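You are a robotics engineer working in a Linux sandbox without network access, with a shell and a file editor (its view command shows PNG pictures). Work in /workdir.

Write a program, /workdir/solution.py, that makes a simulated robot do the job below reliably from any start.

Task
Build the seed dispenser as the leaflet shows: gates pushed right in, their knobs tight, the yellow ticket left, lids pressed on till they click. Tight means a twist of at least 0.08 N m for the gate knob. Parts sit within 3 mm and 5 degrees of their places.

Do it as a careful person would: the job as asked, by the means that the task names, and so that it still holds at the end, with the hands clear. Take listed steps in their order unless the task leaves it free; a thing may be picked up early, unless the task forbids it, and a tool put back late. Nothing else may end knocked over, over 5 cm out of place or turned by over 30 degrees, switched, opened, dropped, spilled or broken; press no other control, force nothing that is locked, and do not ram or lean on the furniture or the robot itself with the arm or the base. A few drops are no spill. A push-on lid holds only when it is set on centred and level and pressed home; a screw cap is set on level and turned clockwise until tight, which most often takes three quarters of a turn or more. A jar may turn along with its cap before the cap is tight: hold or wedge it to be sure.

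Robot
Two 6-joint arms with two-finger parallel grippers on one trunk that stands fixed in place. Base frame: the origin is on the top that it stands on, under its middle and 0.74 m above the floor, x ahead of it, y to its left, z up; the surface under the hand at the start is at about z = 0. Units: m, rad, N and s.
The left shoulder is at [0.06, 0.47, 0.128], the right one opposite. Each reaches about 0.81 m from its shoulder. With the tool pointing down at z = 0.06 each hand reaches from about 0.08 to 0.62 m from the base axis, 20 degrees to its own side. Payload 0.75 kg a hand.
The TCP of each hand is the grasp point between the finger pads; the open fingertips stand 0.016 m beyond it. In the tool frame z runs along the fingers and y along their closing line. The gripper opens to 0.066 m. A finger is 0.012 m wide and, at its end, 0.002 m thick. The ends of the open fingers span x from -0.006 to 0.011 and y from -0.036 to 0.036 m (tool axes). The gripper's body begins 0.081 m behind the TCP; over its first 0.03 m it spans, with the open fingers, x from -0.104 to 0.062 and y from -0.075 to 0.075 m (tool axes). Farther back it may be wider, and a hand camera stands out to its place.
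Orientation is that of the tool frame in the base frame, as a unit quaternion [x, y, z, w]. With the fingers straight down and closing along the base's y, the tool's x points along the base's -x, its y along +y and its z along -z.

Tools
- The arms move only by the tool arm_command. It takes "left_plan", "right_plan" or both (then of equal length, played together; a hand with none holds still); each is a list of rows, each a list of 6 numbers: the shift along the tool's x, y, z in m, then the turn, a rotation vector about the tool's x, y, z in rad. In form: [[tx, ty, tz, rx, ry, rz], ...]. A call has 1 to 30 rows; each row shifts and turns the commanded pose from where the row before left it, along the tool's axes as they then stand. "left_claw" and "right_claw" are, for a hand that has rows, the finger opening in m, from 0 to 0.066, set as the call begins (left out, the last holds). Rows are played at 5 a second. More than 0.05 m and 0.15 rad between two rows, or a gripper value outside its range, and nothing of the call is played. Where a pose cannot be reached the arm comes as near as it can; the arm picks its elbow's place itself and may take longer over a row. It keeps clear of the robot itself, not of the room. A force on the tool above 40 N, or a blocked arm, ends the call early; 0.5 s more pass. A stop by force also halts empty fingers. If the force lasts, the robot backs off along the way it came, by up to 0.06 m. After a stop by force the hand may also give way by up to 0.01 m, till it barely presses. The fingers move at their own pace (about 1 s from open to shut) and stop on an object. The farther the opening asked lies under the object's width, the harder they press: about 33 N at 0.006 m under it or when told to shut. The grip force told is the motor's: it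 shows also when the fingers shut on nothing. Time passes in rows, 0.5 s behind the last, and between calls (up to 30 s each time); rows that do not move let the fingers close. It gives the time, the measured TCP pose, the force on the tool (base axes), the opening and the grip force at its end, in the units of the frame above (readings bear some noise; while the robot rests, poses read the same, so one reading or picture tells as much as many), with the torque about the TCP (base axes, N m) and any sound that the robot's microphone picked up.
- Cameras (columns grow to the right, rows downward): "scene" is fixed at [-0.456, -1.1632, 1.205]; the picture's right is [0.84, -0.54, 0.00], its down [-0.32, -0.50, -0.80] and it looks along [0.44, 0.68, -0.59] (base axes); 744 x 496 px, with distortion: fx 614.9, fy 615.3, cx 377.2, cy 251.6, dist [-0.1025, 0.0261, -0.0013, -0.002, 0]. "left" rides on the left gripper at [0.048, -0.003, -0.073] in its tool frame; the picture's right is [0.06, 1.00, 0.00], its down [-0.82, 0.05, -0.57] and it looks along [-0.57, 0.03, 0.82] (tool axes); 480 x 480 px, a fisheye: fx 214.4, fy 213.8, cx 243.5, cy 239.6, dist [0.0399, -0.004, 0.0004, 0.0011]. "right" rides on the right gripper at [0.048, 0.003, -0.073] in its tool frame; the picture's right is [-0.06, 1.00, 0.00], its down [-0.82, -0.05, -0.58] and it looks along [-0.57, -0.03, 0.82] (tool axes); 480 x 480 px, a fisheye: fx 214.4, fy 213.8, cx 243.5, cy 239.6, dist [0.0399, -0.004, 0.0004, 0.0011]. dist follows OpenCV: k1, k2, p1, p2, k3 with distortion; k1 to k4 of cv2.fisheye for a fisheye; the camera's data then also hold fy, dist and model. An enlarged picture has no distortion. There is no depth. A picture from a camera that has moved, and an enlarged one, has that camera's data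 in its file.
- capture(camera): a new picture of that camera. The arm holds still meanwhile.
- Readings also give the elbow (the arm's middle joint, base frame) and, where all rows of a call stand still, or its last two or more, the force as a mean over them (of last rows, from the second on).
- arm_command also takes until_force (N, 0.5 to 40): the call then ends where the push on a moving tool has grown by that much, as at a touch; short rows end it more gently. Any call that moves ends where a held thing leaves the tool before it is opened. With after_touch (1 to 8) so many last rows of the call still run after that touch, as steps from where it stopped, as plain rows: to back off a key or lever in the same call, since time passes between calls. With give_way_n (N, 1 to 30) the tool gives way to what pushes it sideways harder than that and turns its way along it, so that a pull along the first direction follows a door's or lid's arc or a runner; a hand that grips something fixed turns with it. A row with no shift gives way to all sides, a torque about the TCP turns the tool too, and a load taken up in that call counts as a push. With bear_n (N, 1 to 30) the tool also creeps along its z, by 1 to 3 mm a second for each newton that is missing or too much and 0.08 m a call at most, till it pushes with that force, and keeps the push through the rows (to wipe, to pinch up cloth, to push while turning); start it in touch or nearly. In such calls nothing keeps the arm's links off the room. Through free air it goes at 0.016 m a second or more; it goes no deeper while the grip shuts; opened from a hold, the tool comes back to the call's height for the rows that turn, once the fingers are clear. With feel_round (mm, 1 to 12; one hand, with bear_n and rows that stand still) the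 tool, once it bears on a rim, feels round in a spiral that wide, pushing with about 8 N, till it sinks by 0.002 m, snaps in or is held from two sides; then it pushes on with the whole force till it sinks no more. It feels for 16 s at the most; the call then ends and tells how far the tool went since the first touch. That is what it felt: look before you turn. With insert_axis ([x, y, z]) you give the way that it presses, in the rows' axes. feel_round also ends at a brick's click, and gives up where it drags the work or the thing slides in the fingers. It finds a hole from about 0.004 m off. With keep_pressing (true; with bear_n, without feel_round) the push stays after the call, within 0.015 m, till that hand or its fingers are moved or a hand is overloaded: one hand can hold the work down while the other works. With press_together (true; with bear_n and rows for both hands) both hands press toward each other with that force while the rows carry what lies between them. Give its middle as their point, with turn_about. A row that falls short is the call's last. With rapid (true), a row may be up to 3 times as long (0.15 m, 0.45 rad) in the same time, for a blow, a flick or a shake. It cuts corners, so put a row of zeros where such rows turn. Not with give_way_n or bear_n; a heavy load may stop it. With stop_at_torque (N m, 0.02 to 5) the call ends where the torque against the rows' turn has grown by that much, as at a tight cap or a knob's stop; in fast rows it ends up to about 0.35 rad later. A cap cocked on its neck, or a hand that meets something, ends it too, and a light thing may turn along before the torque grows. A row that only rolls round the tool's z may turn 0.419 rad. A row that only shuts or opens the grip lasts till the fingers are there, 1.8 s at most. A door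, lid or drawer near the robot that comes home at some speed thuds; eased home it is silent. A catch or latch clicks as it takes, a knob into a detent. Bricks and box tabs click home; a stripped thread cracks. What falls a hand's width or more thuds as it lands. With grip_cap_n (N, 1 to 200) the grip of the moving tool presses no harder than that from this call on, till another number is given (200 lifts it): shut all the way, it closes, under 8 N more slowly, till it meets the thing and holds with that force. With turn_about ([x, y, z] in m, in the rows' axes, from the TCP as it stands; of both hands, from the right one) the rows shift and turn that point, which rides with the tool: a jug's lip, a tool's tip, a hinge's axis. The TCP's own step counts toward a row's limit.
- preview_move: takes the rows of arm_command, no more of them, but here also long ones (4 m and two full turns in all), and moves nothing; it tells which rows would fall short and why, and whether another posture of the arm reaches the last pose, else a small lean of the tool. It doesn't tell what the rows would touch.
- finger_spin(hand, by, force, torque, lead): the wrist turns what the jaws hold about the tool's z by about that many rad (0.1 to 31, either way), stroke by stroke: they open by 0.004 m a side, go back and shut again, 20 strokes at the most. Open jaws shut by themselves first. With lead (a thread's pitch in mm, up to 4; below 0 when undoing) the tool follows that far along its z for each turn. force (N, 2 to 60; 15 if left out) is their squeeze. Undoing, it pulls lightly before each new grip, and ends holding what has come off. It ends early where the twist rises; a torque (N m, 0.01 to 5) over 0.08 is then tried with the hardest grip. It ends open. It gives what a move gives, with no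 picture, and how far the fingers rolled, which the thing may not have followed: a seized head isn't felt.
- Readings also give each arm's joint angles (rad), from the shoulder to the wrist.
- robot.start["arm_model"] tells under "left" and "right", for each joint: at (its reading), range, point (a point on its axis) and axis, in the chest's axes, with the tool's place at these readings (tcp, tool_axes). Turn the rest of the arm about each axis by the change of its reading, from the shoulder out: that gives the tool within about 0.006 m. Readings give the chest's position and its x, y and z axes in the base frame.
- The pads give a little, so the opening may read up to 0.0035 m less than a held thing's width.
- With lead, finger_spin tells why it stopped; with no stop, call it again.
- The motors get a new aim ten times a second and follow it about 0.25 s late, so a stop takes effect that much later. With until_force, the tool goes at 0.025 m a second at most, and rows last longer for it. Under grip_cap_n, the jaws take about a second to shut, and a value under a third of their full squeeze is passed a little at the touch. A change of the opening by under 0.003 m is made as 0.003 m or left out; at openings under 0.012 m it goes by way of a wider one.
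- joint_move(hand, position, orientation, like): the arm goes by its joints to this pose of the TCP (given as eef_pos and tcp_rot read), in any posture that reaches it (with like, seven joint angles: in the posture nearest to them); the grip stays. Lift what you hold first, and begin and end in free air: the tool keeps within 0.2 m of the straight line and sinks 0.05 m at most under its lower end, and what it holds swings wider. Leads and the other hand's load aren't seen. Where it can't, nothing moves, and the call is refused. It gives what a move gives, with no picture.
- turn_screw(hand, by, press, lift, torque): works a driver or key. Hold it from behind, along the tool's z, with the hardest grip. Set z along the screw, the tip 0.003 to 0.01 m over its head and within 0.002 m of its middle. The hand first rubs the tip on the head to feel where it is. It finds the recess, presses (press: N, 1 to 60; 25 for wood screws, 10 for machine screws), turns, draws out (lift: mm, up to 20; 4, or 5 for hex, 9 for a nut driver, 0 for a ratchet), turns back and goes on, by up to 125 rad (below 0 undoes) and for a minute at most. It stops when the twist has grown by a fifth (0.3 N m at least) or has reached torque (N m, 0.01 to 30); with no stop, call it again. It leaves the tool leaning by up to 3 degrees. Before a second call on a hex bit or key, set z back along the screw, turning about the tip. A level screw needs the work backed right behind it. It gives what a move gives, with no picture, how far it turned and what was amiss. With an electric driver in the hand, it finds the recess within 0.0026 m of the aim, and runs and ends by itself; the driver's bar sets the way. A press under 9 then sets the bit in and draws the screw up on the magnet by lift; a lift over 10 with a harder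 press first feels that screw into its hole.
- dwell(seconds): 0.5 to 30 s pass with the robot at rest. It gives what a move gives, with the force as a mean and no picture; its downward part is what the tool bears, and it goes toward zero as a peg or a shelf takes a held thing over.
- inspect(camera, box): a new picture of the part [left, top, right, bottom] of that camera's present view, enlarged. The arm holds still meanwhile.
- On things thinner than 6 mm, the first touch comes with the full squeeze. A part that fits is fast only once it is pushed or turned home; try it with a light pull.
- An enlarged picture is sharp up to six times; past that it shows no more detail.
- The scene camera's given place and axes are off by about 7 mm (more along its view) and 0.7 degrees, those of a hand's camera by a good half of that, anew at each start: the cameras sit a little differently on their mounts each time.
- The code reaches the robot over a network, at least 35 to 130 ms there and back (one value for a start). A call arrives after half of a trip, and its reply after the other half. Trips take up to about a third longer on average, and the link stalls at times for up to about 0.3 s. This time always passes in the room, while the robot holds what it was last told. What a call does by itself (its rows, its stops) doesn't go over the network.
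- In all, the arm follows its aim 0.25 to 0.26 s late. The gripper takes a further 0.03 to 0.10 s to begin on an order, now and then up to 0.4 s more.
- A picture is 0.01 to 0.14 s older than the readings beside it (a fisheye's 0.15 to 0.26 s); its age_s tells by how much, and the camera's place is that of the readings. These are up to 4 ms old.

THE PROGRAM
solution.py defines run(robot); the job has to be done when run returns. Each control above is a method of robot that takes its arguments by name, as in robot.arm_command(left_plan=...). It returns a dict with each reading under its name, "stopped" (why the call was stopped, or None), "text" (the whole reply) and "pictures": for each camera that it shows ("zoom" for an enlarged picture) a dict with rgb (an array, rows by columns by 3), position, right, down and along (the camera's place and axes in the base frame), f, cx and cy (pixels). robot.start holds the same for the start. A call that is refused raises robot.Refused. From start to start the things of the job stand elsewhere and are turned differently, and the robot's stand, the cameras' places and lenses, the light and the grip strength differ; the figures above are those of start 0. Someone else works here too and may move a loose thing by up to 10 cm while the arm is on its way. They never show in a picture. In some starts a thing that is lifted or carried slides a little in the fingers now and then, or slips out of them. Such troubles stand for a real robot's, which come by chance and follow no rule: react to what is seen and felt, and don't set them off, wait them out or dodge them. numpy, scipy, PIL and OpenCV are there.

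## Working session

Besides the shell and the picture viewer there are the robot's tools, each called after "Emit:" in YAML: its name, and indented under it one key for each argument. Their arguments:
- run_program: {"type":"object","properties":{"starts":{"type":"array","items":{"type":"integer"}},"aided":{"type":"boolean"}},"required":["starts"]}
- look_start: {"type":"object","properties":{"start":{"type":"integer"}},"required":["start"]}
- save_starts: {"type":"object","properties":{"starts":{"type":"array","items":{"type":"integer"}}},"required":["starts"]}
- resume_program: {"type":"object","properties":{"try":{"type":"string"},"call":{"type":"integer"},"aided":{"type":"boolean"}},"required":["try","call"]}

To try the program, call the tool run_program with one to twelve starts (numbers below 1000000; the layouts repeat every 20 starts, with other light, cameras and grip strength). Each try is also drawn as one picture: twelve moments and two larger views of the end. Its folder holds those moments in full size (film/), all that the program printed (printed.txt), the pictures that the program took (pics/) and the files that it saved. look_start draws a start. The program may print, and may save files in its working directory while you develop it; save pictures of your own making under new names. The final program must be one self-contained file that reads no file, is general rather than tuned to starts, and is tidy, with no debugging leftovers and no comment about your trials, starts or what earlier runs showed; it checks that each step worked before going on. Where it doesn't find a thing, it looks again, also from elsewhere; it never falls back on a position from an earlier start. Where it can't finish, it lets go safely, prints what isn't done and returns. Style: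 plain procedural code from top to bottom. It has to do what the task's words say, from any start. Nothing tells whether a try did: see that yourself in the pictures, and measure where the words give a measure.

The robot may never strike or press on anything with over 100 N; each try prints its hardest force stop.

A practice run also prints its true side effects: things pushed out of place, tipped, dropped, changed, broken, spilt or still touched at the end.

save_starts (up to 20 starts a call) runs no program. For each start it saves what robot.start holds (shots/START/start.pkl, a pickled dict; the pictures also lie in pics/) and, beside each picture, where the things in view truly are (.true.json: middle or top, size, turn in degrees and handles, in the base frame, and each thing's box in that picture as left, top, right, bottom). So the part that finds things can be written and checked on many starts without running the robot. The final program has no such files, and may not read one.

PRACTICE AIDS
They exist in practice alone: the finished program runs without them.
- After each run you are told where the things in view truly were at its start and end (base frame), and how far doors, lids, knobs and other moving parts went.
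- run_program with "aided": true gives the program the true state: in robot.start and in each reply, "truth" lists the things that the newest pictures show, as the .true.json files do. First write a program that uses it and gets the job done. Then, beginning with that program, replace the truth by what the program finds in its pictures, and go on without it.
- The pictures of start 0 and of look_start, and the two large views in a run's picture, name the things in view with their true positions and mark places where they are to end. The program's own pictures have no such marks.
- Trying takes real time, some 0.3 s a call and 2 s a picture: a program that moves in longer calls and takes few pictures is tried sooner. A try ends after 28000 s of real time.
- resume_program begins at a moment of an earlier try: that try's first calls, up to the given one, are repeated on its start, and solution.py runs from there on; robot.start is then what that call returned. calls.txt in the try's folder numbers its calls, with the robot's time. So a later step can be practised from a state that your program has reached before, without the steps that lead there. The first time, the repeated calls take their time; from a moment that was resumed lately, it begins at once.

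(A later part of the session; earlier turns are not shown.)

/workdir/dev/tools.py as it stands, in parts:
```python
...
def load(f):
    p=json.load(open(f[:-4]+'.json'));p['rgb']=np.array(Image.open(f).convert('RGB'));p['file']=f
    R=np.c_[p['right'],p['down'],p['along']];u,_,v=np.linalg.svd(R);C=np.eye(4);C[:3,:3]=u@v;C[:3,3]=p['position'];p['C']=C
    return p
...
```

```bash
cd /workdir; cat src/j_take.py src/k_fit.py
```

```text
# ---------------------------------------------------------------- taking and leaving parts

JUST_TAKEN = spread((1.5, 0.3, 1.5), (1, 2, 1))
SLIDING = spread((1, 0.1, 1), (0.3, 1.2, 0.3))
NUDGED = spread((0.7, 0.7, 0.01), (0.01, 0.01, 0.4))


def about_pinch(name, cov):
    """A covariance about the pinch point, in the tool's axes, told in the axes of the held part."""
    A = adjoint(inv(PINCH @ state.value[name]))
    return A @ cov @ A.T


def standing_on(name):
    """The thing on the table that carries a part, or the part itself."""
    return name if state.parent[name] in (None,) + HANDS else standing_on(state.parent[name])


def look_at_loose(hand, name):
    """Learns the exact place of a part that is to be taken."""
    base = standing_on(name)
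    if state.parent[base] is None:
        loosen(base, NUDGED)
    view = photograph(hand, outline_of(with_contents(base)), 0.1)
    match = sense(view, with_contents(base))
    if not match or match < GOOD_MATCH:
        raise Trouble("the %s is not where it was" % kind_of(name))
    if base != name:
        sense(view, [name])


def look_at_held(view, name):
    return sense(view, [name], spread(0.2, 0.25))


def check_held(hand, name):
    match = look_at_held(photograph(hand, outline_of([name])), name)
    if not match or match < GOOD_MATCH:
        raise Trouble("the %s is not in the hand" % kind_of(name))


def close_on(hand, name, grip, turned):
    """Shuts the fingers on a part, which they draw to their middle and turn their way."""
    set_claw(hand, 0.0)
    if not -0.005 < opening_of(hand) - grip.width < 0.003:
        raise Trouble("the fingers missed the " + kind_of(name))
    off = untwist(PINCH @ inv(where(hand)) @ where(name) @ turned @ grip.tool @ inv(PINCH)) * [1, 0, 1, 0, 1, 0]
    state.value[name] = inv(PINCH) @ twist(off) @ PINCH @ inv(grip.tool)
    believe(name, hand, state.value[name], about_pinch(name, JUST_TAKEN))
    state.grip[hand] = grip


def grasp(hand, name, grip, turned):
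    """Goes to a part, looking again on the way, and shuts the fingers on it."""
    def goal(distance):
        return backed(where(name) @ turned @ grip.tool, distance)

    travel(hand, goal(0.06), claw=grip.opening)
    look_at_loose(hand, name)
    glide(hand, goal(0.03), rest=2)
    look_at_loose(hand, name)
    nudge(hand, goal(0.024))
    nudge(hand, goal(0.019))
    glide(hand, goal(0.003), 0.006)
    steer(hand, goal(0), within=1.2, tries=3)
    close_on(hand, name, grip, turned)


def take(hand, name, grip, turned):
    """Picks a loose part up and lifts it clear."""
    park(other_hand(hand))
    grasp(hand, name, grip, turned)
    glide(hand, raised(where(hand), 0.04), 0.008, rest=2)
    check_held(hand, name)


def relax(hand):
    """Takes the push off the arm, so that it doesn't spring when the fingers open."""
    send(hand, [state.q[hand]], 0.006)


def withdraw(hand):
    set_claw(hand, state.grip[hand].opening)
    glide(hand, backed(where(hand), 0.045), 0.009, rest=2)


def put_down(hand, name, T):
    """Stands a held part on the table."""
    travel(hand, raised(T, 0.03) @ inv(state.value[name]))
    loosen(name, about_pinch(name, SLIDING))
    check_held(hand, name)
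    glide(hand, raised(T, 0.004) @ inv(state.value[name]), 0.006)
    for height in (0.001, -0.0015):
        nudge(hand, raised(T, height) @ inv(state.value[name]))
    relax(hand)
    believe(name, None, level(where(name)), spread((2, 2, 0.2), (0.1, 0.1, 2)))
    withdraw(hand)
    look_at_loose(hand, name)


def hand_over(name, mounting):
    """The right hand draws a flat part from its rack and passes it to the left hand."""
    kind = kind_of(name)
    giving = [(grip.cost, grip) for grip in grips_of(kind, GIVING_GRIPS)]
    _, grip, turned = best_take("right", kind, where(name), giving, obstacles_for("right", other_arm=False))
    if grip is None:
        raise Trouble("no hand can take the " + kind)
    take("right", name, grip, turned)
    meeting = best_meeting(name, mounting)
    if meeting[0] == np.inf:
        raise Trouble("the hands can't meet")
    travel("right", meeting[1])
    loosen(name, about_pinch(name, SLIDING))
    check_held("right", name)
    grasp("left", name, meeting[2], np.eye(4))
    withdraw("right")
    check_held("left", name)


def fetch(names, seat):
    """Gets one of some like parts into the left hand, held so that it can be mounted. Tells which it is."""
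    kind = kind_of(names[0])
    mounting = mounting_grips("left", kind, seat)
    if not mounting:
        raise Trouble("the %s's seat is out of reach" % kind)
    if kind in GIVING_GRIPS:
        hand_over(names[0], mounting)
        return names[0]
    for moves in range(3):
        obstacles = obstacles_for("left", other_arm=False)
        (cost, grip, turned), name = min(((best_take("left", kind, where(n), mounting, obstacles), n) for n in names),
                                         key=lambda take: take[0][0])
        if cost < min(cost for cost, _ in mounting) + 2 + 2 * moves:
            take("left", name, grip, turned)
            return name
        move, other = min(((best_move(n, mounting), n) for n in names), key=lambda move: move[0][0])
        if move[0] < np.inf:
            take(move[1], other, move[2], move[3])
            put_down(move[1], other, move[4])
    raise Trouble("no hand can take the " + kind)


# ---------------------------------------------------------------- fitting a held part into its seat

STIFFNESS = 1000.0
THREAD, PITCH, TIGHT = 0.0068, 0.001, 0.2


def play_of(name):
    """How far a mounted part may lie from the middle of its seat."""
    return spread((2.5, 0.4, 0.3), (0.3, 0.3, 0.8)) if kind_of(name) == "gate" else spread(0.4, 0.4)


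def tool_for(name, seat, distance):
    return short_of(seat, distance) @ inv(state.value[name])


def offset_from(name, seat):
    """How far a part is from its seat: the distance still to go, the shift aside, and the turn."""
    d = untwist(inv(short_of(seat, 0)) @ where(name))
    return d[:3] @ seat.out, d[:3] - (d[:3] @ seat.out) * seat.out, d[3:]


def shown_share(eye, model, T, bodies):
    points = carry(T, some_points(model))
    clear = ~hidden(some_points(model), carry(inv(T), eye), model["opaque"])
    count = clear.sum()
    for other, U in in_the_way(eye, model, T, bodies):
        clear &= ~hidden(carry(inv(U), points), carry(inv(U), eye), other["opaque"])
    return clear.sum() / max(1, count)


def watch(hand, name, seat):
    """Takes the idle hand to where its camera shows a part go into its seat."""
    worker, model = other_hand(hand), MODELS[kind_of(name)]
    working = [reach_for(worker, tool_for(name, seat, d)) for d in (seat.depth + 0.005, 0.02)]
    busy = [body for q in working for body in hand_bodies(true_tool(worker, q), 0.066) + link_bodies(worker, q)]
    obstacles = obstacles_for(hand, extra=busy)
    T = short_of(seat, seat.depth)
    target = carry(T, middle_of(model) * [1, 1, 0.5])
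    choices = []
    for yaw in range(0, 121, 15):
        for tilt in (40, 55, 70, 85):
            for distance in (0.18, 0.24, 0.3):
                tool = pointing(*target, yaw_of(T) + (yaw if hand == "right" else -yaw), tilt) @ pose(-0.045, 0, 0.073 - distance)
                q = joints_to(hand, tool)
                if q is not None and q[2] > 0.6:
                    choices.append((abs(yaw - 50) / 150 + abs(tilt - 62) / 150 + distance, q, tool))
    usable = []
    for cost, q, tool in choices:
        if arm_clearance(hand, q, obstacles, 0.066, 0.03) > 0.024:
            eye = carry(tool, state.value[hand + " camera"][:3, 3])
            cost -= shown_share(eye, model, T, thing_bodies([name]) + busy[:3])
            cost -= shown_share(eye, MODELS[kind_of(seat.holder)], where(seat.holder), thing_bodies([name, seat.holder]))
            usable.append((cost, q, tool))
    for _, q, tool in sorted(usable, key=lambda c: c[0])[:6]:
        if find_path(hand, q) is not None:
            return travel(hand, tool, claw=0.066)


def look_at_joint(name, seat):
    """Looks at a part and its seat with both cameras. Tells how well the part matched."""
    built = [thing for thing in with_contents("foot") if thing != name]
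    near = [seat.holder] + [thing for thing in with_contents(seat.holder) if thing not in (name, seat.holder)]
    views = [photograph(hand, outline_of([name] + near)) for hand in HANDS if not state.parked[hand]]
    for view in views:
        sense(view, built)
        if seat.holder != "foot":
            sense(view, near)
    return sense_together(views, name)


def tip_of(name, seat):
    """The middle of the end of a held part that goes in first, in the tool frame."""
    return carry(state.value[name], np.where(seat.out < 0, MODELS[kind_of(name)]["high"], 0))


def line_up(hand, name, seat):
    """Brings a held part's tip to just before the mouth of its seat, by the pictures."""
    loosen("foot", NUDGED)
    if seat.holder != "foot":
        loosen(seat.holder, play_of(seat.holder))
    loosen(name, about_pinch(name, SLIDING))
    if look_at_joint(name, seat) < GOOD_MATCH:
        raise Trouble("the %s is not in the hand" % kind_of(name))
    glide(hand, raised(tool_for(name, seat, seat.depth + 0.013), seat.steps[0, 1]), 0.006)
    nudge(hand, raised(tool_for(name, seat, seat.depth + 0.009), seat.steps[0, 1]), tip_of(name, seat))
    look_at_joint(name, seat)


def advance(hand, name, seat, distance, aside=(0, 0, 0)):
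    """A short move to that far from the seat, but never back."""
    distance = min(distance, offset_from(name, seat)[0])
    nudge(hand, short_of(seat, distance) @ pose(*aside) @ inv(state.value[name]), tip_of(name, seat))


def has_entered(name, seat):
    return offset_from(name, seat)[0] < seat.depth + seat.steps[-2, 0] - 0.0002


def press(hand, seat, force):
    """Pushes toward a seat till the hand has fallen as far behind its command as that force takes."""
    way = -where(seat.holder)[:3, :3] @ seat.out
    start, sent = where(hand)[:3, 3], 0.0
    for step in range(6):
        missing = force / STIFFNESS - sent + (where(hand)[:3, 3] - start) @ way
        if missing < 0.0008:
            break
        send(hand, [joints_for(hand, pose(*way * missing) @ tool_at(hand, state.aim[hand]))], 0.003, rest=1)
        sent += missing


def roll(hand, angle, step, **limit):
    """Turns the tool about its own axis, clockwise for a positive angle. Tells whether a limit stopped it."""
    for part in np.diff(np.linspace(0, angle, 1 + int(np.ceil(abs(angle) / step / 30)))):
        count = int(np.ceil(abs(part) / step))
        note(state.robot.arm_command(**{hand + "_plan": [[0, 0, 0, 0, 0, part / count]] * count}, **limit))
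        state.aim[hand] = state.aim[hand] + np.eye(6)[5] * MIRROR[hand] * part
        if state.reply["stopped"]:
            state.aim[hand] = state.q[hand]
            if "torque" not in state.reply["stopped"]:
                raise Trouble("the %s arm was stopped: %s" % (hand, state.reply["stopped"]))
            return True
    return False


def room_to_roll(hand, way):
    """How far the wrist can still turn clockwise (way 1) or back (way -1)."""
    return way * 2.7 - MIRROR[hand][5] * state.aim[hand][5]


def feels_tight(hand):
    """Twists a little further, step by step, till the knob resists with well over the torque that is asked."""
    for step in range(10):
        roll(hand, 0.025, 0.025)
        if -np.dot(state.reply[hand + "_moment"], where(hand)[:3, 2]) > TIGHT:
            return True
    return False


def screw_on(hand, name, seat):
    """Turns a knob that sits on its stud, stroke by stroke, till it is tight."""
    park(other_hand(hand))
    advance(hand, name, seat, THREAD - 0.003)
    turned = 0.0
    for stroke in range(11):
        angle = room_to_roll(hand, 1)
        if roll(hand, angle, 0.3 if turned < 24 else 0.1, stop_at_torque=0.1) and feels_tight(hand):
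            return relax(hand)
        turned += angle
        if stroke == 0:
            relax(hand)
        set_claw(hand, 0.038)
        roll(hand, room_to_roll(hand, -1), 0.4)
        centred = where(hand).copy()
        centred[:3, 3] = (short_of(seat, max(0, THREAD - PITCH * turned / (2 * np.pi))) @ state.grip[hand].tool)[:3, 3]
        steer(hand, centred, within=1.5, tries=1)
        set_claw(hand, 0.0)
        if abs(opening_of(hand) - state.grip[hand].width) > 0.004:
            raise Trouble("the knob has left the fingers")
    raise Trouble("the knob doesn't get tight")


def click_on(hand, name, seat):
    """Presses a lid harder and harder till it clicks."""
    state.clicked = False
    glide(hand, tool_for(name, seat, 0), 0.003)
    for step in range(12):
        if state.clicked:
            return
        press(hand, seat, 3)
    raise Trouble("the lid doesn't click")


def lead_in(hand, name, seat):
    """Carries a held part to its seat and leads its tip in."""
    travel(hand, raised(tool_for(name, seat, seat.approach), seat.steps[0, 1]))
    if seat.approach > seat.depth + 0.03:
        look_at_joint(name, seat)
        steer(hand, tool_for(name, seat, seat.approach - 0.005), within=2)
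        glide(hand, tool_for(name, seat, seat.depth + 0.027), 0.008)
    watch(other_hand(hand), name, seat)
    for attempt in range(4):
        line_up(hand, name, seat)
        for before, high in seat.steps:
            advance(hand, name, seat, seat.depth + before, (0, 0, high))
        if not has_entered(name, seat):
            relax(hand)
            look_at_joint(name, seat)
        if has_entered(name, seat):
            return
        glide(hand, tool_for(name, seat, seat.depth + 0.02), 0.006, rest=2)
    raise Trouble("the %s won't go in" % kind_of(name))


def drive_home(hand, name, seat):
    """Takes a part that has entered its seat the rest of the way, and lets go of it."""
    if kind_of(name) == "knob":
        screw_on(hand, name, seat)
        slot = seat_for("gate", seat.side)
        press(hand, slot, slot.force)
        believe(seat.holder, slot.holder, slot.pose, play_of(seat.holder))
    elif kind_of(name) == "lid":
        click_on(hand, name, seat)
    else:
        glide(hand, tool_for(name, seat, seat.drop), 0.004)
        press(hand, seat, seat.force)
    relax(hand)
    left_at = inv(where(seat.holder)) @ where(name) @ pose(0, 0, -seat.drop)
    believe(name, seat.holder, seat.pose if kind_of(name) == "knob" else left_at, spread(1.5, 1.2))
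    withdraw(hand)
    look_at_joint(name, seat)


def sits_right(name, seat):
    to_go, aside, skewed = offset_from(name, seat)
    if kind_of(name) == "knob":
        return abs(to_go) < 0.002 and sits_right(seat.holder, seat_for("gate", seat.side))
    return abs(to_go) < 0.002 and np.linalg.norm(aside) < 0.0025 and np.linalg.norm(skewed) < 3 * DEG


def install(hand, name, seat):
    lead_in(hand, name, seat)
    drive_home(hand, name, seat)
    if not sits_right(name, seat):
        raise Trouble("the %s is not in its place" % kind_of(name))
    believe(name, seat.holder, seat.pose, play_of(name))


def mount(kind, side):
    seat, hand = seat_for(kind, side), "left"
    names = [name for name in state.things if kind_of(name) == kind and name not in state.mounted.values()]
    name = fetch(["ticket 1" if side > 0 else "ticket 2"] if kind == "ticket" else names, seat)
    install(hand, name, seat)
    state.mounted[kind, side] = name
```

```bash
cd /workdir; cat dev/z_dev.py dev/go.sh dev/build.sh dev/ph.py dev/ov.sh dev/sub.py dev/plan_test.py dev/mock.py; ls runs | tail -5; ls runs/027_start1; df -h /workdir | tail -1
```

```text
# ================================================================ dev instrumentation
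import time, pickle, os, traceback
from PIL import Image
np.set_printoptions(precision=2,suppress=True,linewidth=200)
DEV=SimpleNamespace(calls=0,shots=[],t0=time.time(),cpu0=time.process_time(),moves=[],n=0,verbose=False)
U6=np.array([1e3,1e3,1e3,1/DEG,1/DEG,1/DEG])
class Counted:
    def __init__(s,r): s.r=r; s.start=r.start; s.Refused=r.Refused
    def __getattr__(s,k):
        f=getattr(s.r,k)
        def g(**a):
            DEV.calls+=1; r=f(**a)
            if k!='inspect':
                extra=[l for l in r['text'].split('\n') if not l.startswith(('clock','left_','right_','chest','left joints','right joints','truth'))]
                if extra: log('   >',k,' | '.join(extra)[:400])
            return r
        return g
def log(*a): print('[%d %.0fs]'%(DEV.calls,state.reply['clock'] if hasattr(state,'reply') else 0),*a,flush=True)
def show(T): return np.r_[T[:3,3]*1e3,Rotation.from_matrix(T[:3,:3]).as_euler('ZYX',degrees=True)[::-1]]
def draw(view,model,T,label,prior=None):
    im=(255*(view['rgb']/255.)**.75).astype(np.uint8)[::-1,::-1].copy()
    C=where(view['hand']+' camera') if 'eye0' not in view else view['eye0']
    for P,col in ((prior,(0,255,255)),(T,(255,0,0))):
        if P is None: continue
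        s=sight(view,model,inv(C)@P)
        for x,y in np.round(479-s['uv']).astype(int)[::1 if P is T else 4]: im[y,x]=col
    cv2.putText(im,label,(3,14),0,.45,(255,0,255),1)
    DEV.n+=1;os.makedirs('ov',exist_ok=True);Image.fromarray(im).save('ov/%04d_%d.jpg'%(DEV.n,DEV.calls),quality=92)
_accept=accept
def accept(view,name,found,floor,centre):
    d=untwist(inv(where(name))@found['pose']);sd=np.sqrt(np.diag(relative(name,view['hand']+' camera')[1]))
    log('  accept #%d'%DEV.n,view['hand'][0],name,'m=%.2f n=%d'%(found['match'],found['count']),'d',(d*U6).round(1),'sd',(sd*U6).round(1))
    _accept(view,name,found,floor,centre)
_sense=sense
def sense(view,names,*a,**k):
    DEV.last=None;m=_sense(view,names,*a,**k)
    if m is None or m<=GOOD_MATCH: log('  NO MATCH #%d'%DEV.n,view['hand'][0],names,m)
    return m
_fit_in=fit_in
def fit_in(view,model,T,cov,blockers,start=None):
    f=_fit_in(view,model,T,cov,blockers,start)
    if not getattr(DEV,'quiet',0): draw(view,model,f['pose'],'%d %s m=%.2f n=%d'%(DEV.n+1,view['hand'],f['match'],f['count']),T)
    return f
_guesses=guesses
def guesses(view,model,*a):
    DEV.quiet=1;r=_guesses(view,model,*a);DEV.quiet=0
    log('  guesses',['%.2f/%.1f@%d,%d,%d'%(f['match'],f['share'],*show(f['pose'])[[0,1,5]]) for f in r])
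    if r: draw(view,model,r[0]['pose'],'%d sweep %.2f'%(DEV.n+1,r[0]['match']))
    return r
_send=send
def send(hand,path,*a,**k):
    q0=state.q[hand];_send(hand,path,*a,**k)
    if DEV.verbose:
        s=DEV.verbose
        if state.parent[s[0]]==hand and not getattr(DEV,'screw',0): o=offset_from(*s);log('    mv go %.1f aside %s turn %s F %s M %s e %s op %.1f'%(o[0]*1e3,(o[1]*1e3).round(1),(o[2]/DEG).round(1),state.reply[hand+'_force'],state.reply[hand+'_moment'],((state.aim[hand]-state.q[hand])/DEG).round(1),opening_of(hand)*1e3))
    DEV.moves.append((DEV.calls,hand,q0,state.q[hand],state.aim[hand],state.reply[hand+'_force'],state.reply[hand+'_moment']))
def report():
    for n in state.slot:
        if n=='probe': continue
        v=state.value[n];sd=np.sqrt(np.diag(state.cov)[state.slot[n]])
        if v.ndim==1: print('  ',n.ljust(14),v/DEG,sd/DEG)
        else: print('  ',n.ljust(14),str(state.parent[n]).ljust(9),show(v).round(1),(sd*U6).round(1))
def checkpoint(tag):
    os.makedirs('ck',exist_ok=True)
    pickle.dump({k:v for k,v in vars(state).items() if k!='robot'},open('ck/%d.pkl'%DEV.calls,'wb'))
    log('CHECKPOINT',tag,'call',DEV.calls,'real %.0f cpu %.0f'%(time.time()-DEV.t0,time.process_time()-DEV.cpu0))
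def restore(robot,path):
    vars(state).update(pickle.load(open(path,'rb')));state.robot=robot
    for k,v in dict(way={h:np.zeros(6) for h in HANDS},unsure=set(),clicked=False,grip={}).items(): vars(state).setdefault(k,v)
    if not state.mounted: state.mounted={('foot',0):'foot'}
    for (k,s),n in state.mounted.items():
        if k in('bracket','spout'): state.value[n]=seat_for(k,s).pose
    for h in HANDS:
        for n in held_in(h): loosen(n,spread(1.5,1.5))
    DEV.calls=int(os.path.basename(path)[:-4]);note(robot.start)
def finish():
    pickle.dump(DEV.moves,open('moves.pkl','wb'));log('END real %.0f cpu %.0f'%(time.time()-DEV.t0,time.process_time()-DEV.cpu0))
def wrap(fname,before=None,after=None):
    f=globals()[fname]
    def g(*a,**k):
        if before: before(*a,**k)
        r=f(*a,**k)
        if after: after(r,*a,**k)
        return r
    globals()[fname]=g
def gdesc(g):
    T=g.tool@inv(PINCH);return 'grip %s yaw %d tilt %d'%((T[:3,3]*1e3).round(),round(np.degrees(np.arctan2(T[1,1],T[0,1]))-90+180)%360-180,round(np.degrees(np.arccos(-T[2,2]))))
def osum(name,seat):
    o=offset_from(name,seat);return 'go %.1f aside %s turn %s'%(o[0]*1e3,(o[1]*1e3).round(1),(o[2]/DEG).round(1))
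wrap('grasp',lambda h,n,g,t:log('GRASP',h,n,gdesc(g),show(where(n)).round()),lambda r,h,n,g,t:log('  opening %.1f'%(opening_of(h)*1e3),'grip',state.reply[h+'_gripper_force']))
wrap('check_held',None,lambda r,h,n:log('  in hand',show(PINCH@state.value[n]@state.grip[h].tool@inv(PINCH)).round(1)))
wrap('put_down',lambda h,n,T:log('PUT',h,n,show(T).round()))
def _inst(h,n,s): DEV.verbose=(n,s);checkpoint('holding '+n)
wrap('install',_inst)
wrap('look_at_joint',None,lambda r,n,s:log('  LOOK',n,'m=%.2f'%r,osum(n,s)))
wrap('has_entered',None,lambda r,n,s:log('ENTER',n,r,osum(n,s)))
wrap('mount',lambda k,s:log('STEP',k,s),lambda r,k,s:checkpoint('done %s %d'%(k,s)))
def _scr(*a): DEV.screw=1
def _scr2(*a): DEV.screw=0
wrap('screw_on',_scr,_scr2)
wrap('roll',None,lambda r,h,a,s,**k:log('    roll %.2f'%a,r,osum(*DEV.verbose),'Mz',state.reply[h+'_moment'][2]) if a>0 else 0)
def _ph(v,*a,**k):
    os.makedirs('ph',exist_ok=True)
    pickle.dump(({k:v for k,v in vars(state).items() if k not in('robot','reply')},{k:x for k,x in state.reply.items() if k!='pictures'},{k:x for k,x in v.items() if k not in('tone',)}),open('ph/%d.pkl'%DEV.calls,'wb'))
wrap('photograph',None,_ph)
def steps(robot,ck,last=99):
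    robot=Counted(robot)
    try:
        if ck: restore(robot,ck)
        else: start_beliefs(robot);refresh();survey();checkpoint('survey')
        for kind,side in (LEAFLET[:last] if isinstance(last,int) else last):
            if (kind,side) in state.mounted: continue
            if held_in('left'):
                n=held_in('left')[0];install('left',n,seat_for(kind,side));state.mounted[kind,side]=n;checkpoint('done')
            else: mount(kind,side)
    except Exception: traceback.print_exc()
    finish()
#!/bin/bash
# go.sh RUN CALL LAST : dev build that resumes from a checkpoint
if [ "$1" = "-" ]; then ck=None; else ck="'$(ls -d /workdir/runs/$1*|head -1)/ck/$2.pkl'"; fi
echo "def run(robot): steps(robot,$ck,${3:-99})" > /workdir/dev/main.py
/workdir/dev/build.sh z_dev.py main.py; python -m py_compile /workdir/solution.py
#!/bin/bash
# build.sh [dev files...]
cd /workdir/src; cat [a-y]_*.py $(for f in "$@"; do echo /workdir/dev/$f; done) > /workdir/solution.py
import sys,pickle,glob
sys.path.insert(0,'/workdir');sys.path.insert(0,'/workdir/dev')
import numpy as np
import solution as S
def ph(run,call):
    st,rep,v=pickle.load(open(glob.glob('/workdir/runs/%03d_*/ph/%d.pkl'%(run,call))[0],'rb'))
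    vars(S.state).update(st);S.state.reply=rep;S.refresh()
    return S.prepare(v)
def ob(run,call,name):
    v=ph(run,call);return [v,S.inv(S.where(v['hand']+' camera'))@S.where(name)]
#!/bin/bash
# ov.sh run cols scale n1 n2 ...
r=$(ls -d /workdir/runs/$1*|head -1); c=$2; s=$3; shift 3; rm -f /tmp/a.png
python /workdir/dev/mont.py /tmp/a.png $c $s $(for n in "$@"; do ls $r/ov/$(printf %04d $n)_*; done)
def sub(f,a,b):
    f='/workdir/src/'+f if not f.startswith('/') else f
    s=open(f).read();assert s.count(a)==1,(f,s.count(a),a);open(f,'w').write(s.replace(a,b))
import sys;sys.path.insert(0,'/workdir/dev')
from mock import *
S.sense=lambda *a,**k:.8
S.sense_together=lambda *a,**k:.8
oc=S.close_on
def gd(g):
    T=g.tool@inv(PINCH);return '%d/%d'%(round(np.degrees(np.arctan2(T[1,1],T[0,1]))-90+180)%360-180,round(np.degrees(np.arccos(-T[2,2]))))
def co(h,n,g,t): state.robot.o[h]=g.width;sc=S.set_claw;S.set_claw=lambda h,o:sc(h,g.width);oc(h,n,g,t);S.set_claw=sc;out.append('%s:%s(%s)'%(h[0],n.replace(' ',''),gd(g)))
S.close_on=co
S.press=lambda *a:None
S.screw_on=lambda h,n,s:S.glide(h,tool_for(n,s,0))
S.slack=lambda h,c:np.zeros(6)
pd=S.put_down
def p(h,n,T): out.append('@%d,%d,%d'%tuple(show(T)[[0,1,5]]));pd(h,n,T)
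S.put_down=p
lj=S.look_at_joint
def l(n,s):
    if state.parked['right'] and kind_of(n)!='knob': out.append('NOWATCH')
    return lj(n,s)
S.look_at_joint=l
def skip(first):
    for kind,side in LEAFLET[:first]:
        names=[n for n in state.things if kind_of(n)==kind and n not in state.mounted.values()]
        mount_now(names[0],kind,side,seat_for(kind,side))
if __name__=='__main__':
  first,last=int(sys.argv[1]),int(sys.argv[2])
  for n in map(int,sys.argv[3:]):
    try: r=setup(n)
    except Exception as e: print(n,'setup',repr(e));continue
    out=[];t=time.time();skip(first)
    try:
        for kind,side in LEAFLET[first:last]: S.mount(kind,side)
    except Trouble as e: out.append('FAIL %s %s'%(e,[f.name for f in traceback.extract_tb(e.__traceback__)][1:]))
    print(n,'cpu %.0fs sim %.0f calls %d pics %d'%(time.time()-t,r.t,r.calls,r.pics),' '.join(out),flush=True)
# kinematic stand-in for the robot, to test the planning offline
import sys,pickle,json,traceback,time
sys.path.insert(0,'/workdir')
import numpy as np
import solution as S
from solution import *
class Mock:
    class Refused(Exception): pass
    def __init__(s,n):
        s.start=pickle.load(open('/workdir/shots/%d/start.pkl'%n,'rb'));s.q={h:read_joints(s.start,h) for h in HANDS};s.T={h:tool_at(h,s.q[h]) for h in HANDS};s.o={h:.066 for h in HANDS};s.t=0;s.calls=0;s.pics=0
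    def reply(s):
        r={'stopped':None,'text':'','clock':s.t}
        for h in HANDS:
            q=joints_for(h,s.T[h]);q=s.q[h] if q is None else q;s.q[h]=q
            r.update({h+'_joint angles':np.insert(q,2,0),h+'_eef_pos':s.T[h][:3,3],h+'_opening':s.o[h],h+'_force':[0,0,0],h+'_moment':[0,0,0]})
        return r
    def arm_command(s,**a):
        s.calls+=1;s.t+=.6
        for h in HANDS:
            assert len(a.get(h+'_plan',[]))<=30
            for row in a.get(h+'_plan',[]):
                assert np.linalg.norm(row[:3])<.05 and np.linalg.norm(row[3:])<.15,row
                s.T[h]=s.T[h]@twist(np.array(row));s.t+=.2
            if h+'_claw' in a: s.o[h]=a[h+'_claw']
        return s.reply()
    def inspect(s,camera,box):
        s.pics+=1;assert box[2]>box[0] and box[3]>box[1]
        return {'pictures':{'zoom':dict(rgb=np.full((480,480,3),100,np.uint8),f=400,cx=240,cy=400)}}
NAMES={'dispenser foot':'foot','bin bracket':'bracket','spill pan':'pan','spill grid':'grid','side panel':'panel','spout housing':'spout','slide gate':'gate','seed hopper':'hopper','hopper pane':'pane','chia price ticket':'ticket 1','flax price ticket':'ticket 2'}
def setup(n):
    r=Mock(n);start_beliefs(r);refresh();state.parked={h:False for h in HANDS};state.unknown=[]
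    tr=json.load(open('/workdir/shots/%d/pics/000_scene.true.json'%n))['things'];by={}
    for t in tr: by.setdefault(NAMES.get(t['name'],t['name']),[]).append(pose(t['centre'][0],t['centre'][1],0,t['yaw']+90))
    for k in('foot','pan','grid','bracket'): enter(k,by[k][0])
    for k,dx in(('spout',.005),('gate',0),('hopper',.0047)):
        for i,T in enumerate(by[k]): enter('%s %d'%(k,i+1),T@pose(dx))
    T=by['panel'][0].copy();T[:3,3]=(by['panel'][0][:3,3]+by['panel'][1][:3,3])/2;enter('block',T)
    enter('rack',by['ticket 1'][0]@pose(.06))
    g=min(by['gate'],key=lambda T:T[1,3])[:3,3]
    for i in(1,2): enter('lid %d'%i,pose(g[0]-.03,g[1]-.02-.08*i,0,0));enter('knob %d'%i,pose(g[0]-.05+.05*i-.05,g[1]-.27,0,0))
    for h in HANDS: park(h)
    return r
def mount_now(name,kind,side,seat):
    believe(name,seat.holder,seat.pose,spread(.3,.3));state.mounted[kind,side]=name
def from_ck(path,n=1):
    r=Mock(n);vars(state).update(pickle.load(open(path,'rb')));state.robot=r
    for h in HANDS: r.q[h]=state.aim[h];r.T[h]=tool_at(h,state.aim[h]);r.o[h]=opening_of(h)
    refresh();return r
def show(T): return np.r_[T[:3,3]*1e3,Rotation.from_matrix(T[:3,:3]).as_euler('ZYX',degrees=True)[::-1]].round(1)
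023_start1
024_start1
025_start1
026_start1
027_start1
calls.txt
ck
film
film.png
moves.pkl
ov
ph
pics
printed.txt
solution.py
/dev/vda        252G  2.2G   79G   3% /
```

```bash
cd /workdir; cat runs/027_start1/printed.txt | cut -c1-220 | tail -70; python - <<'E'
import json
for t in json.load(open('shots/1/pics/000_scene.true.json'))['things']: print({k:v for k,v in t.items() if k!='box'})
E
```

```text
[775 1075s] STEP pane -1
[776 1081s] GRASP right pane 1 grip [  0. -19.  40.] yaw 90 tilt 60 [ 448. -253.    6.    0.   -0.    4.]
[779 1091s]   accept #1 r rack m=0.54 n=727 d [ 3.3  0.3 -0.5  1.   0.1 -0. ] sd [2.  1.6 1.3 0.4 0.3 0.6]
[779 1091s]   accept #2 r pane 1 m=0.76 n=134 d [-0.1 -0.1 -0.1  0.4 -2.2  0.6] sd [0.6 0.6 0.4 1.2 1.2 0.6]
[781 1092s]   accept #3 r rack m=0.67 n=641 d [0.1 0.2 0.  0.3 0.  0.1] sd [0.8 0.8 0.4 0.2 0.2 0.5]
[781 1092s]   accept #4 r pane 1 m=0.79 n=130 d [ 0.1 -0.1 -0.1  0.1 -0.2  0.2] sd [0.4 0.6 0.3 0.5 0.3 0.3]
[787 1098s]   opening 1.8 grip 32.6
[789 1100s]   accept #5 r pane 1 m=0.78 n=78 d [ 0.  -1.4  0.  -0.7 -0.   0. ] sd [0.8 2.1 1.7 2.  1.  1. ]
[789 1100s]   in hand [-0.3 -0.  -0.8 -0.   0.6 -0. ]
[791 1106s]   accept #6 r pane 1 m=0.80 n=88 d [-0.1  0.1  0.1  0.3  0.   0.2] sd [0.4 1.4 1.2 1.9 0.4 0.7]
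[791 1106s]   in hand [-0.4  0.  -0.8 -0.2  0.4 -0.1]
[791 1106s] GRASP left pane 1 grip [ 0.  2. 59.] yaw -90 tilt 40 [221. -63. 229. -16.   0.  -0.]
[793 1111s]   accept #7 l pane 1 m=0.59 n=170 d [ 0.4 -0.8 -0.9 -0.7  0.  -0.2] sd [1.6 1.9 1.5 1.7 0.5 0.5]
[795 1112s]   accept #8 l pane 1 m=0.53 n=168 d [-0.  -0.2  0.1 -0.3  0.  -0. ] sd [0.4 0.9 0.6 1.2 0.2 0.2]
[801 1118s]   opening 1.8 grip 32.8
[805 1122s]   accept #9 l pane 1 m=0.67 n=160 d [ 0.5  5.2  0.9  2.3 -0.6  0.6] sd [1.1 2.6 1.5 2.  1.  1. ]
[805 1122s]   in hand [ 0.8 -0.1 -2.4 -0.8  2.4 -0.1]
[805 1122s] CHECKPOINT holding pane 1 call 805 real 56 cpu 3
[806 1126s]     mv go 87.8 aside [-3.1  3.   0. ] turn [ 0.2  0.4 -1.2] F [-4.2, 3.9, -2.4] M [0.05, 0.08, -0.07] e [ 0.3  0.   0.2 -0.6 -1.3  0.8] op 1.8
[809 1130s]   accept #10 l foot m=0.38 n=2334 d [ 1.1 -0.   0.  -0.2  0.   0. ] sd [2.1 2.1 0.9 0.3 0.3 0.5]
[809 1130s]   accept #11 l hopper 1 m=0.46 n=1375 d [ 0.1  0.3  0.1  0.1  0.  -0. ] sd [0.7 0.6 0.7 0.6 0.6 0.6]
[809 1130s]   accept #12 r foot m=0.47 n=2709 d [ 0.6  0.1  0.6  0.  -0.2  0.3] sd [2.  2.  1.1 0.3 0.3 0.4]
[809 1130s]   accept #13 r hopper 1 m=0.52 n=1260 d [ 0.2 -0.1  0.3  0.1 -0.3  0. ] sd [0.5 0.5 0.5 0.3 0.3 0.3]
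[809 1130s]   accept #14 l pane 1 m=0.51 n=162 d [ 0.  -3.   1.3 -2.8 -0.1  0. ] sd [0.4 2.1 1.2 1.7 0.4 0.4]
[809 1130s]   accept #15 r pane 1 m=0.63 n=133 d [-0.2 -0.1 -0.6  0.7  0.   0.2] sd [0.5 0.7 0.6 0.6 0.3 0.3]
[809 1130s]   LOOK pane 1 m=0.63 go 88.7 aside [-3.8 -1.3  0. ] turn [-1.9  0.4 -1.1]
[810 1132s]     mv go 79.4 aside [-0.1 -0.   0. ] turn [0.1 0.1 0.2] F [-3.4, 4.3, -2.8] M [0.01, 0.12, -0.06] e [ 0.3  0.   0.4 -0.6 -1.3  0.7] op 1.8
[811 1133s]     mv go 76.9 aside [ 1.2 -1.4  0. ] turn [ 0.1 -0.2  0.3] F [5.9, -5.7, 3.1] M [0.12, 0.04, -0.04] e [ 0.2 -1.2  1.1 -0.2 -1.3  0.3] op 1.8
[813 1133s]   NO MATCH #16 l ['foot', 'pan', 'bracket', 'grid', 'panel 1', 'panel 2', 'gate 1', 'gate 2', 'spout 1', 'spout 2', 'hopper 1', 'knob 1', 'knob 2'] 0.3228929735685603
[813 1133s]   accept #17 l hopper 1 m=0.38 n=1356 d [-0.   0.3 -0.9 -0.   0.1 -0. ] sd [0.3 0.3 0.3 0.2 0.2 0.2]
[813 1133s]   accept #18 r foot m=0.48 n=2636 d [-0.3 -0.1 -0.1 -0.   0.1  0. ] sd [0.5 0.5 0.3 0.1 0.1 0.2]
[813 1133s]   accept #19 r hopper 1 m=0.54 n=1216 d [ 0.  -0.1  0.   0.1 -0.1 -0.1] sd [0.3 0.3 0.3 0.2 0.2 0.2]
[813 1133s]   accept #21 r pane 1 m=0.73 n=143 d [ 0.3  0.5  0.   0.2 -0.1  0.1] sd [0.3 0.4 0.3 0.3 0.3 0.2]
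[813 1133s]   LOOK pane 1 m=0.73 go 77.3 aside [ 1.2 -1.4  0. ] turn [ 0.2 -0.2  0.4]
[814 1135s]     mv go 69.8 aside [ 0.2 -0.5  0. ] turn [ 0.4 -0.1 -0.2] F [6.4, -6.3, 3.8] M [0.15, 0.04, -0.04] e [ 0.1 -1.5  1.  -0.3 -1.3  0.8] op 1.8
[815 1136s]     mv go 69.7 aside [-0.  -0.5  0. ] turn [ 0.4 -0.1 -0.2] F [6.4, -5.1, 4.2] M [0.12, 0.06, -0.04] e [-0.  -1.6  1.3 -0.2 -1.5  0.7] op 1.8
[816 1136s]     mv go 69.0 aside [0.1 0.3 0. ] turn [ 0.4 -0.1 -0.2] F [5.6, -5.0, 3.9] M [0.11, 0.06, -0.05] e [-0.  -1.7  1.5 -0.1 -1.7  0.8] op 1.8
[817 1137s]     mv go 67.2 aside [-0.1  0.6  0. ] turn [ 0.4 -0.1 -0.1] F [7.4, -6.3, 3.7] M [0.11, 0.03, -0.07] e [-0.  -1.7  1.6 -0.  -1.8  0.7] op 1.8
[818 1138s]     mv go 64.8 aside [ 0.  -0.5  0. ] turn [0.1 0.1 0.1] F [5.5, -5.6, 3.7] M [0.14, 0.04, 0.01] e [ 0.  -1.6  1.3 -0.2 -1.5  0.6] op 1.8
[819 1139s]     mv go 63.3 aside [-0.3  0.3  0. ] turn [-0.  -0.1  0.3] F [6.8, -6.2, 3.2] M [0.12, 0.04, -0.03] e [-0.  -1.3  0.8 -0.1 -1.1  0.6] op 1.8
[819 1139s] ENTER pane 1 True go 63.3 aside [-0.3  0.3  0. ] turn [-0.  -0.1  0.3]
[819 1139s] ENTER pane 1 True go 63.3 aside [-0.3  0.3  0. ] turn [-0.  -0.1  0.3]
[820 1142s]     mv go 23.4 aside [-0.4 -0.1  0. ] turn [-0.1 -0.2 -0.3] F [4.8, -4.3, 1.7] M [0.08, 0.05, -0.05] e [-0.  -1.2  1.2 -0.1 -1.4  0.8] op 1.8
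[821 1142s]     mv go 23.1 aside [-2.4  1.6  0. ] turn [ 0.  -0.  -1.3] F [-3.4, 1.8, -2.0] M [-0.04, -0.13, 0.03] e [ 0.2 -0.   0.  -0.4 -0.8  0.9] op 1.8
[826 1147s]   accept #22 l foot m=0.40 n=2192 d [-0.  -0.3  0.6  0.   0.  -0.7] sd [1.1 1.1 0.6 0.2 0.2 0.2]
[826 1147s]   accept #23 l hopper 1 m=0.48 n=1324 d [-0.3 -0.3  0.1 -0.1 -0.  -0.7] sd [0.3 0.3 0.3 0.2 0.2 0.2]
[826 1147s]   accept #24 r foot m=0.49 n=2301 d [-0.3 -0.2 -0.1 -0.1 -0.  -0.4] sd [0.4 0.4 0.2 0.1 0.1 0.1]
[826 1147s]   accept #25 r hopper 1 m=0.55 n=1151 d [-0.4 -0.1  0.2 -0.  -0.1 -0.7] sd [0.2 0.2 0.2 0.1 0.1 0.1]
[826 1147s]   accept #26 l pane 1 m=0.75 n=123 d [-1.1  0.2 -0.4  0.1  0.   0.8] sd [1.5 1.5 1.5 1.2 1.2 1.2]
[826 1147s]   accept #27 r pane 1 m=0.46 n=130 d [ 0.1  2.3  3.6 -0.1 -0.  -0.1] sd [0.3 0.9 1.2 1.1 0.3 0.3]
[826 1147s]   LOOK pane 1 m=0.75 go 5.2 aside [-3.4  4.   0. ] turn [-0.1  0.  -0.6]
Traceback (most recent call last):
  File "solution.py", line 1884, in steps
    else: mount(kind,side)
          ~~~~~^^^^^^^^^^^
  File "solution.py", line 1851, in g
    r=f(*a,**k)
  File "solution.py", line 1768, in mount
    install(hand, name, seat)
    ~~~~~~~^^^^^^^^^^^^^^^^^^
  File "solution.py", line 1851, in g
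    r=f(*a,**k)
  File "solution.py", line 1760, in install
    raise Trouble("the %s is not in its place" % kind_of(name))
<run_path>.Trouble: the pane is not in its place
[826 1147s] END real 99 cpu 6
{'name': 'dispenser foot', 'centre': [0.421, 0.105, 0.018], 'size': [0.2, 0.14, 0.036], 'yaw': -88.0, 'tilt': 0, 'foot_top_z': [0.0, 0.036]}
{'name': 'bin bracket', 'centre': [0.247, 0.308, 0.024], 'size': [0.188, 0.098, 0.048], 'yaw': -114.0, 'tilt': 0, 'foot_top_z': [0.0, 0.048]}
{'name': 'spill pan', 'centre': [0.415, 0.282, 0.009], 'size': [0.14, 0.1, 0.018], 'yaw': 0.0, 'tilt': 0, 'foot_top_z': [0.0, 0.018]}
{'name': 'spill grid', 'centre': [0.6, 0.226, 0.007], 'size': [0.133, 0.093, 0.013], 'yaw': -109.0, 'tilt': 0, 'foot_top_z': [0.0, 0.013]}
{'name': 'side panel', 'centre': [0.451, 0.434, 0.062], 'size': [0.012, 0.09, 0.112], 'yaw': -67.0, 'tilt': 0, 'foot_top_z': [0.006, 0.118]}
{'name': 'spout housing', 'centre': [0.361, -0.05, 0.032], 'size': [0.056, 0.066, 0.064], 'yaw': -80.0, 'tilt': 0, 'foot_top_z': [0.0, 0.064]}
{'name': 'slide gate', 'centre': [0.273, 0.138, 0.014], 'size': [0.04, 0.098, 0.027], 'yaw': -105.0, 'tilt': 0, 'foot_top_z': [0.0, 0.027]}
{'name': 'seed hopper', 'centre': [0.489, -0.049, 0.058], 'size': [0.058, 0.085, 0.115], 'yaw': -91.0, 'tilt': 0, 'foot_top_z': [0.0, 0.115]}
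{'name': 'hopper pane', 'centre': [0.449, -0.253, 0.037], 'size': [0.051, 0.003, 0.062], 'yaw': -86.0, 'tilt': 2, 'foot_top_z': [0.006, 0.068]}
{'name': 'chia price ticket', 'centre': [0.37, -0.258, 0.029], 'size': [0.043, 0.003, 0.045], 'yaw': -86.0, 'tilt': 0, 'foot_top_z': [0.006, 0.051]}
{'name': 'side panel', 'centre': [0.469, 0.39, 0.062], 'size': [0.012, 0.09, 0.112], 'yaw': -67.0, 'tilt': 0, 'foot_top_z': [0.006, 0.118]}
{'name': 'spout housing', 'centre': [0.367, -0.147, 0.032], 'size': [0.056, 0.066, 0.064], 'yaw': -98.0, 'tilt': 0, 'foot_top_z': [0.0, 0.064]}
{'name': 'slide gate', 'centre': [0.268, 0.064, 0.014], 'size': [0.04, 0.098, 0.027], 'yaw': -90.0, 'tilt': 0, 'foot_top_z': [0.0, 0.027]}
{'name': 'seed hopper', 'centre': [0.469, -0.141, 0.058], 'size': [0.058, 0.085, 0.115], 'yaw': -96.0, 'tilt': 0, 'foot_top_z': [0.0, 0.115]}
{'name': 'hopper pane', 'centre': [0.489, -0.25, 0.037], 'size': [0.051, 0.003, 0.062], 'yaw': -86.0, 'tilt': 2, 'foot_top_z': [0.006, 0.068]}
{'name': 'flax price ticket', 'centre': [0.41, -0.256, 0.029], 'size': [0.043, 0.003, 0.045], 'yaw': -86.0, 'tilt': 0, 'foot_top_z': [0.006, 0.051]}
```

```bash
cd /workdir; ls; ls runs/00[3-9]*/ | head -60; ls /tmp/*.png | head -50
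```

```text
__pycache__
dev
pics
runs
shots
solution.py
src
start0
runs/003_start1/:
calls.txt
film
film.png
pics
printed.txt
solution.py

runs/004_start1/:
calls.txt
film
film.png
pics
printed.txt
solution.py

runs/005_start1/:
calls.txt
film
film.png
pics
printed.txt
solution.py

runs/006_start1/:
calls.txt
film
film.png
log.pkl
pics
printed.txt
solution.py

runs/007_start1/:
calls.txt
film
film.png
pics
printed.txt
solution.py

runs/008_start1/:
calls.txt
film
film.png
log.pkl
pics
printed.txt
solution.py

runs/009_start1/:
calls.txt
film
film.png
moves.pkl
pics
printed.txt
solution.py
/tmp/a.png
/tmp/b.png
/tmp/c.png
```

```bash
cd /workdir; ls pics start0 start0/pics runs/027_start1/film runs/027_start1/pics | head -80
```

```text
pics:

runs/027_start1/film:
00_1075s.png
01_1075s.png
02_1075s.png
03_1132s.png
04_1132s.png
05_1132s.png
06_1132s.png
07_1132s.png
08_1132s.png
09_1147s.png
10_1147s.png
11_1147s.png

runs/027_start1/pics:
841_zoom.json
841_zoom.png
845_zoom.json
845_zoom.png
847_zoom.json
847_zoom.png
855_zoom.json
855_zoom.png
857_zoom.json
857_zoom.png
859_zoom.json
859_zoom.png
861_zoom.json
861_zoom.png
871_zoom.json
871_zoom.png
874_zoom.json
874_zoom.png
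875_zoom.json
875_zoom.png
879_zoom.json
879_zoom.png
880_zoom.json
880_zoom.png
892_zoom.json
892_zoom.png
893_zoom.json
893_zoom.png

start0:
pics

start0/pics:
000_left.json
000_left.png
000_right.json
000_right.png
000_scene.json
000_scene.png
```

View /workdir/runs/027_start1/film.png

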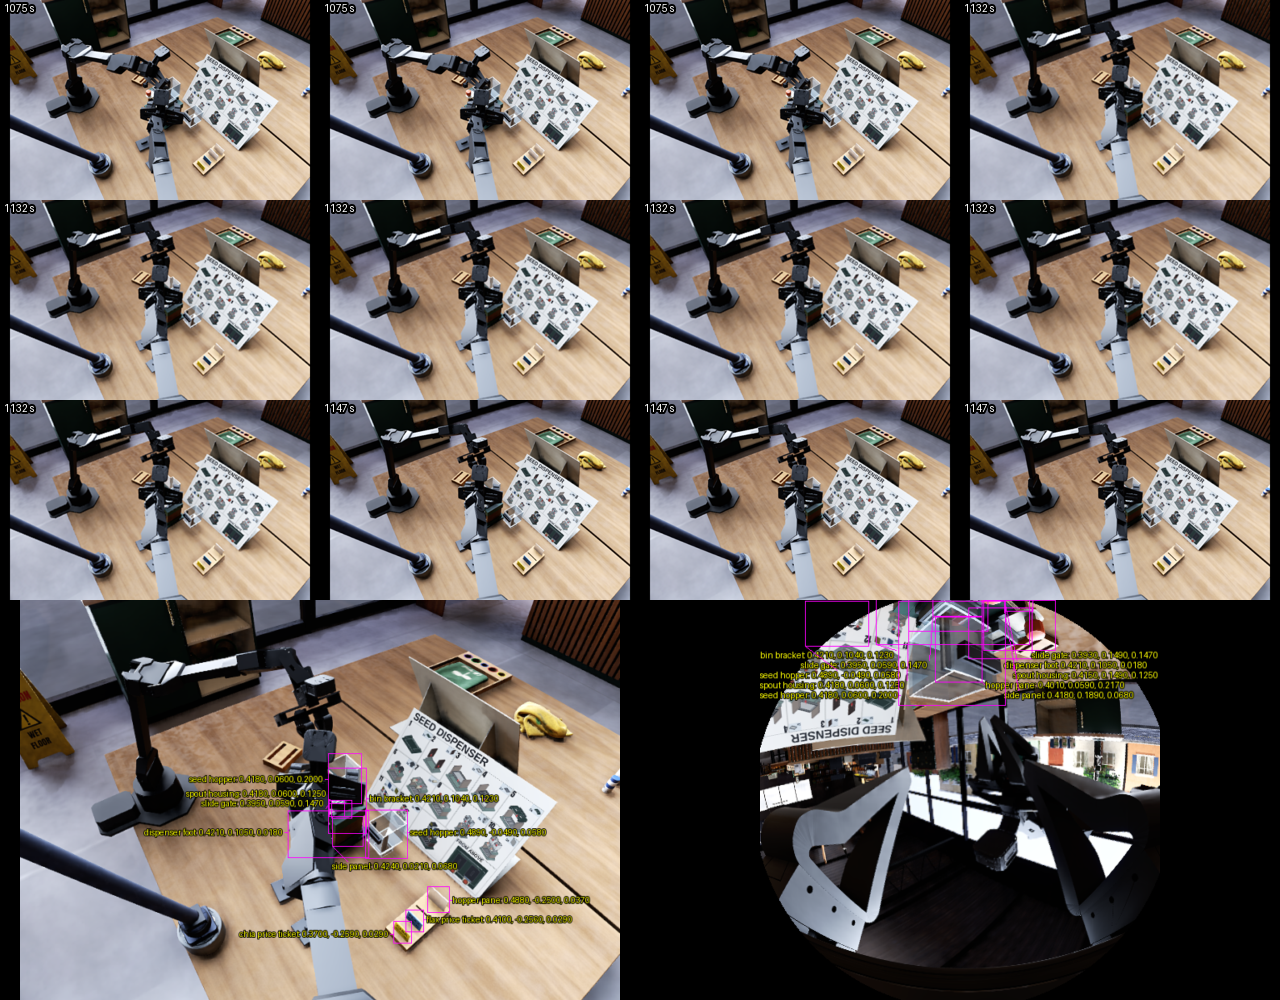

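```bash
cd /workdir; python - <<'E'
from PIL import Image
import numpy as np
ims=[Image.open('runs/027_start1/pics/%d_zoom.png'%n).convert('RGB').rotate(180) for n in (892,893)]
W=Image.new('RGB',(1600,800))
for i,im in enumerate(ims):
    a=(255*(np.array(im)/255.)**.7).astype(np.uint8)
    W.paste(Image.fromarray(a).resize((800,800),Image.LANCZOS),(800*i,0))
W.save('/tmp/a.png')
E
grep -l zoom runs/00[3-8]*/calls.txt; head -30 runs/003_start1/calls.txt
```

```text
1 0.1 s inspect
2 0.1 s inspect
3 0.1 s inspect
4 0.2 s inspect
5 0.2 s inspect
6 0.3 s inspect
```

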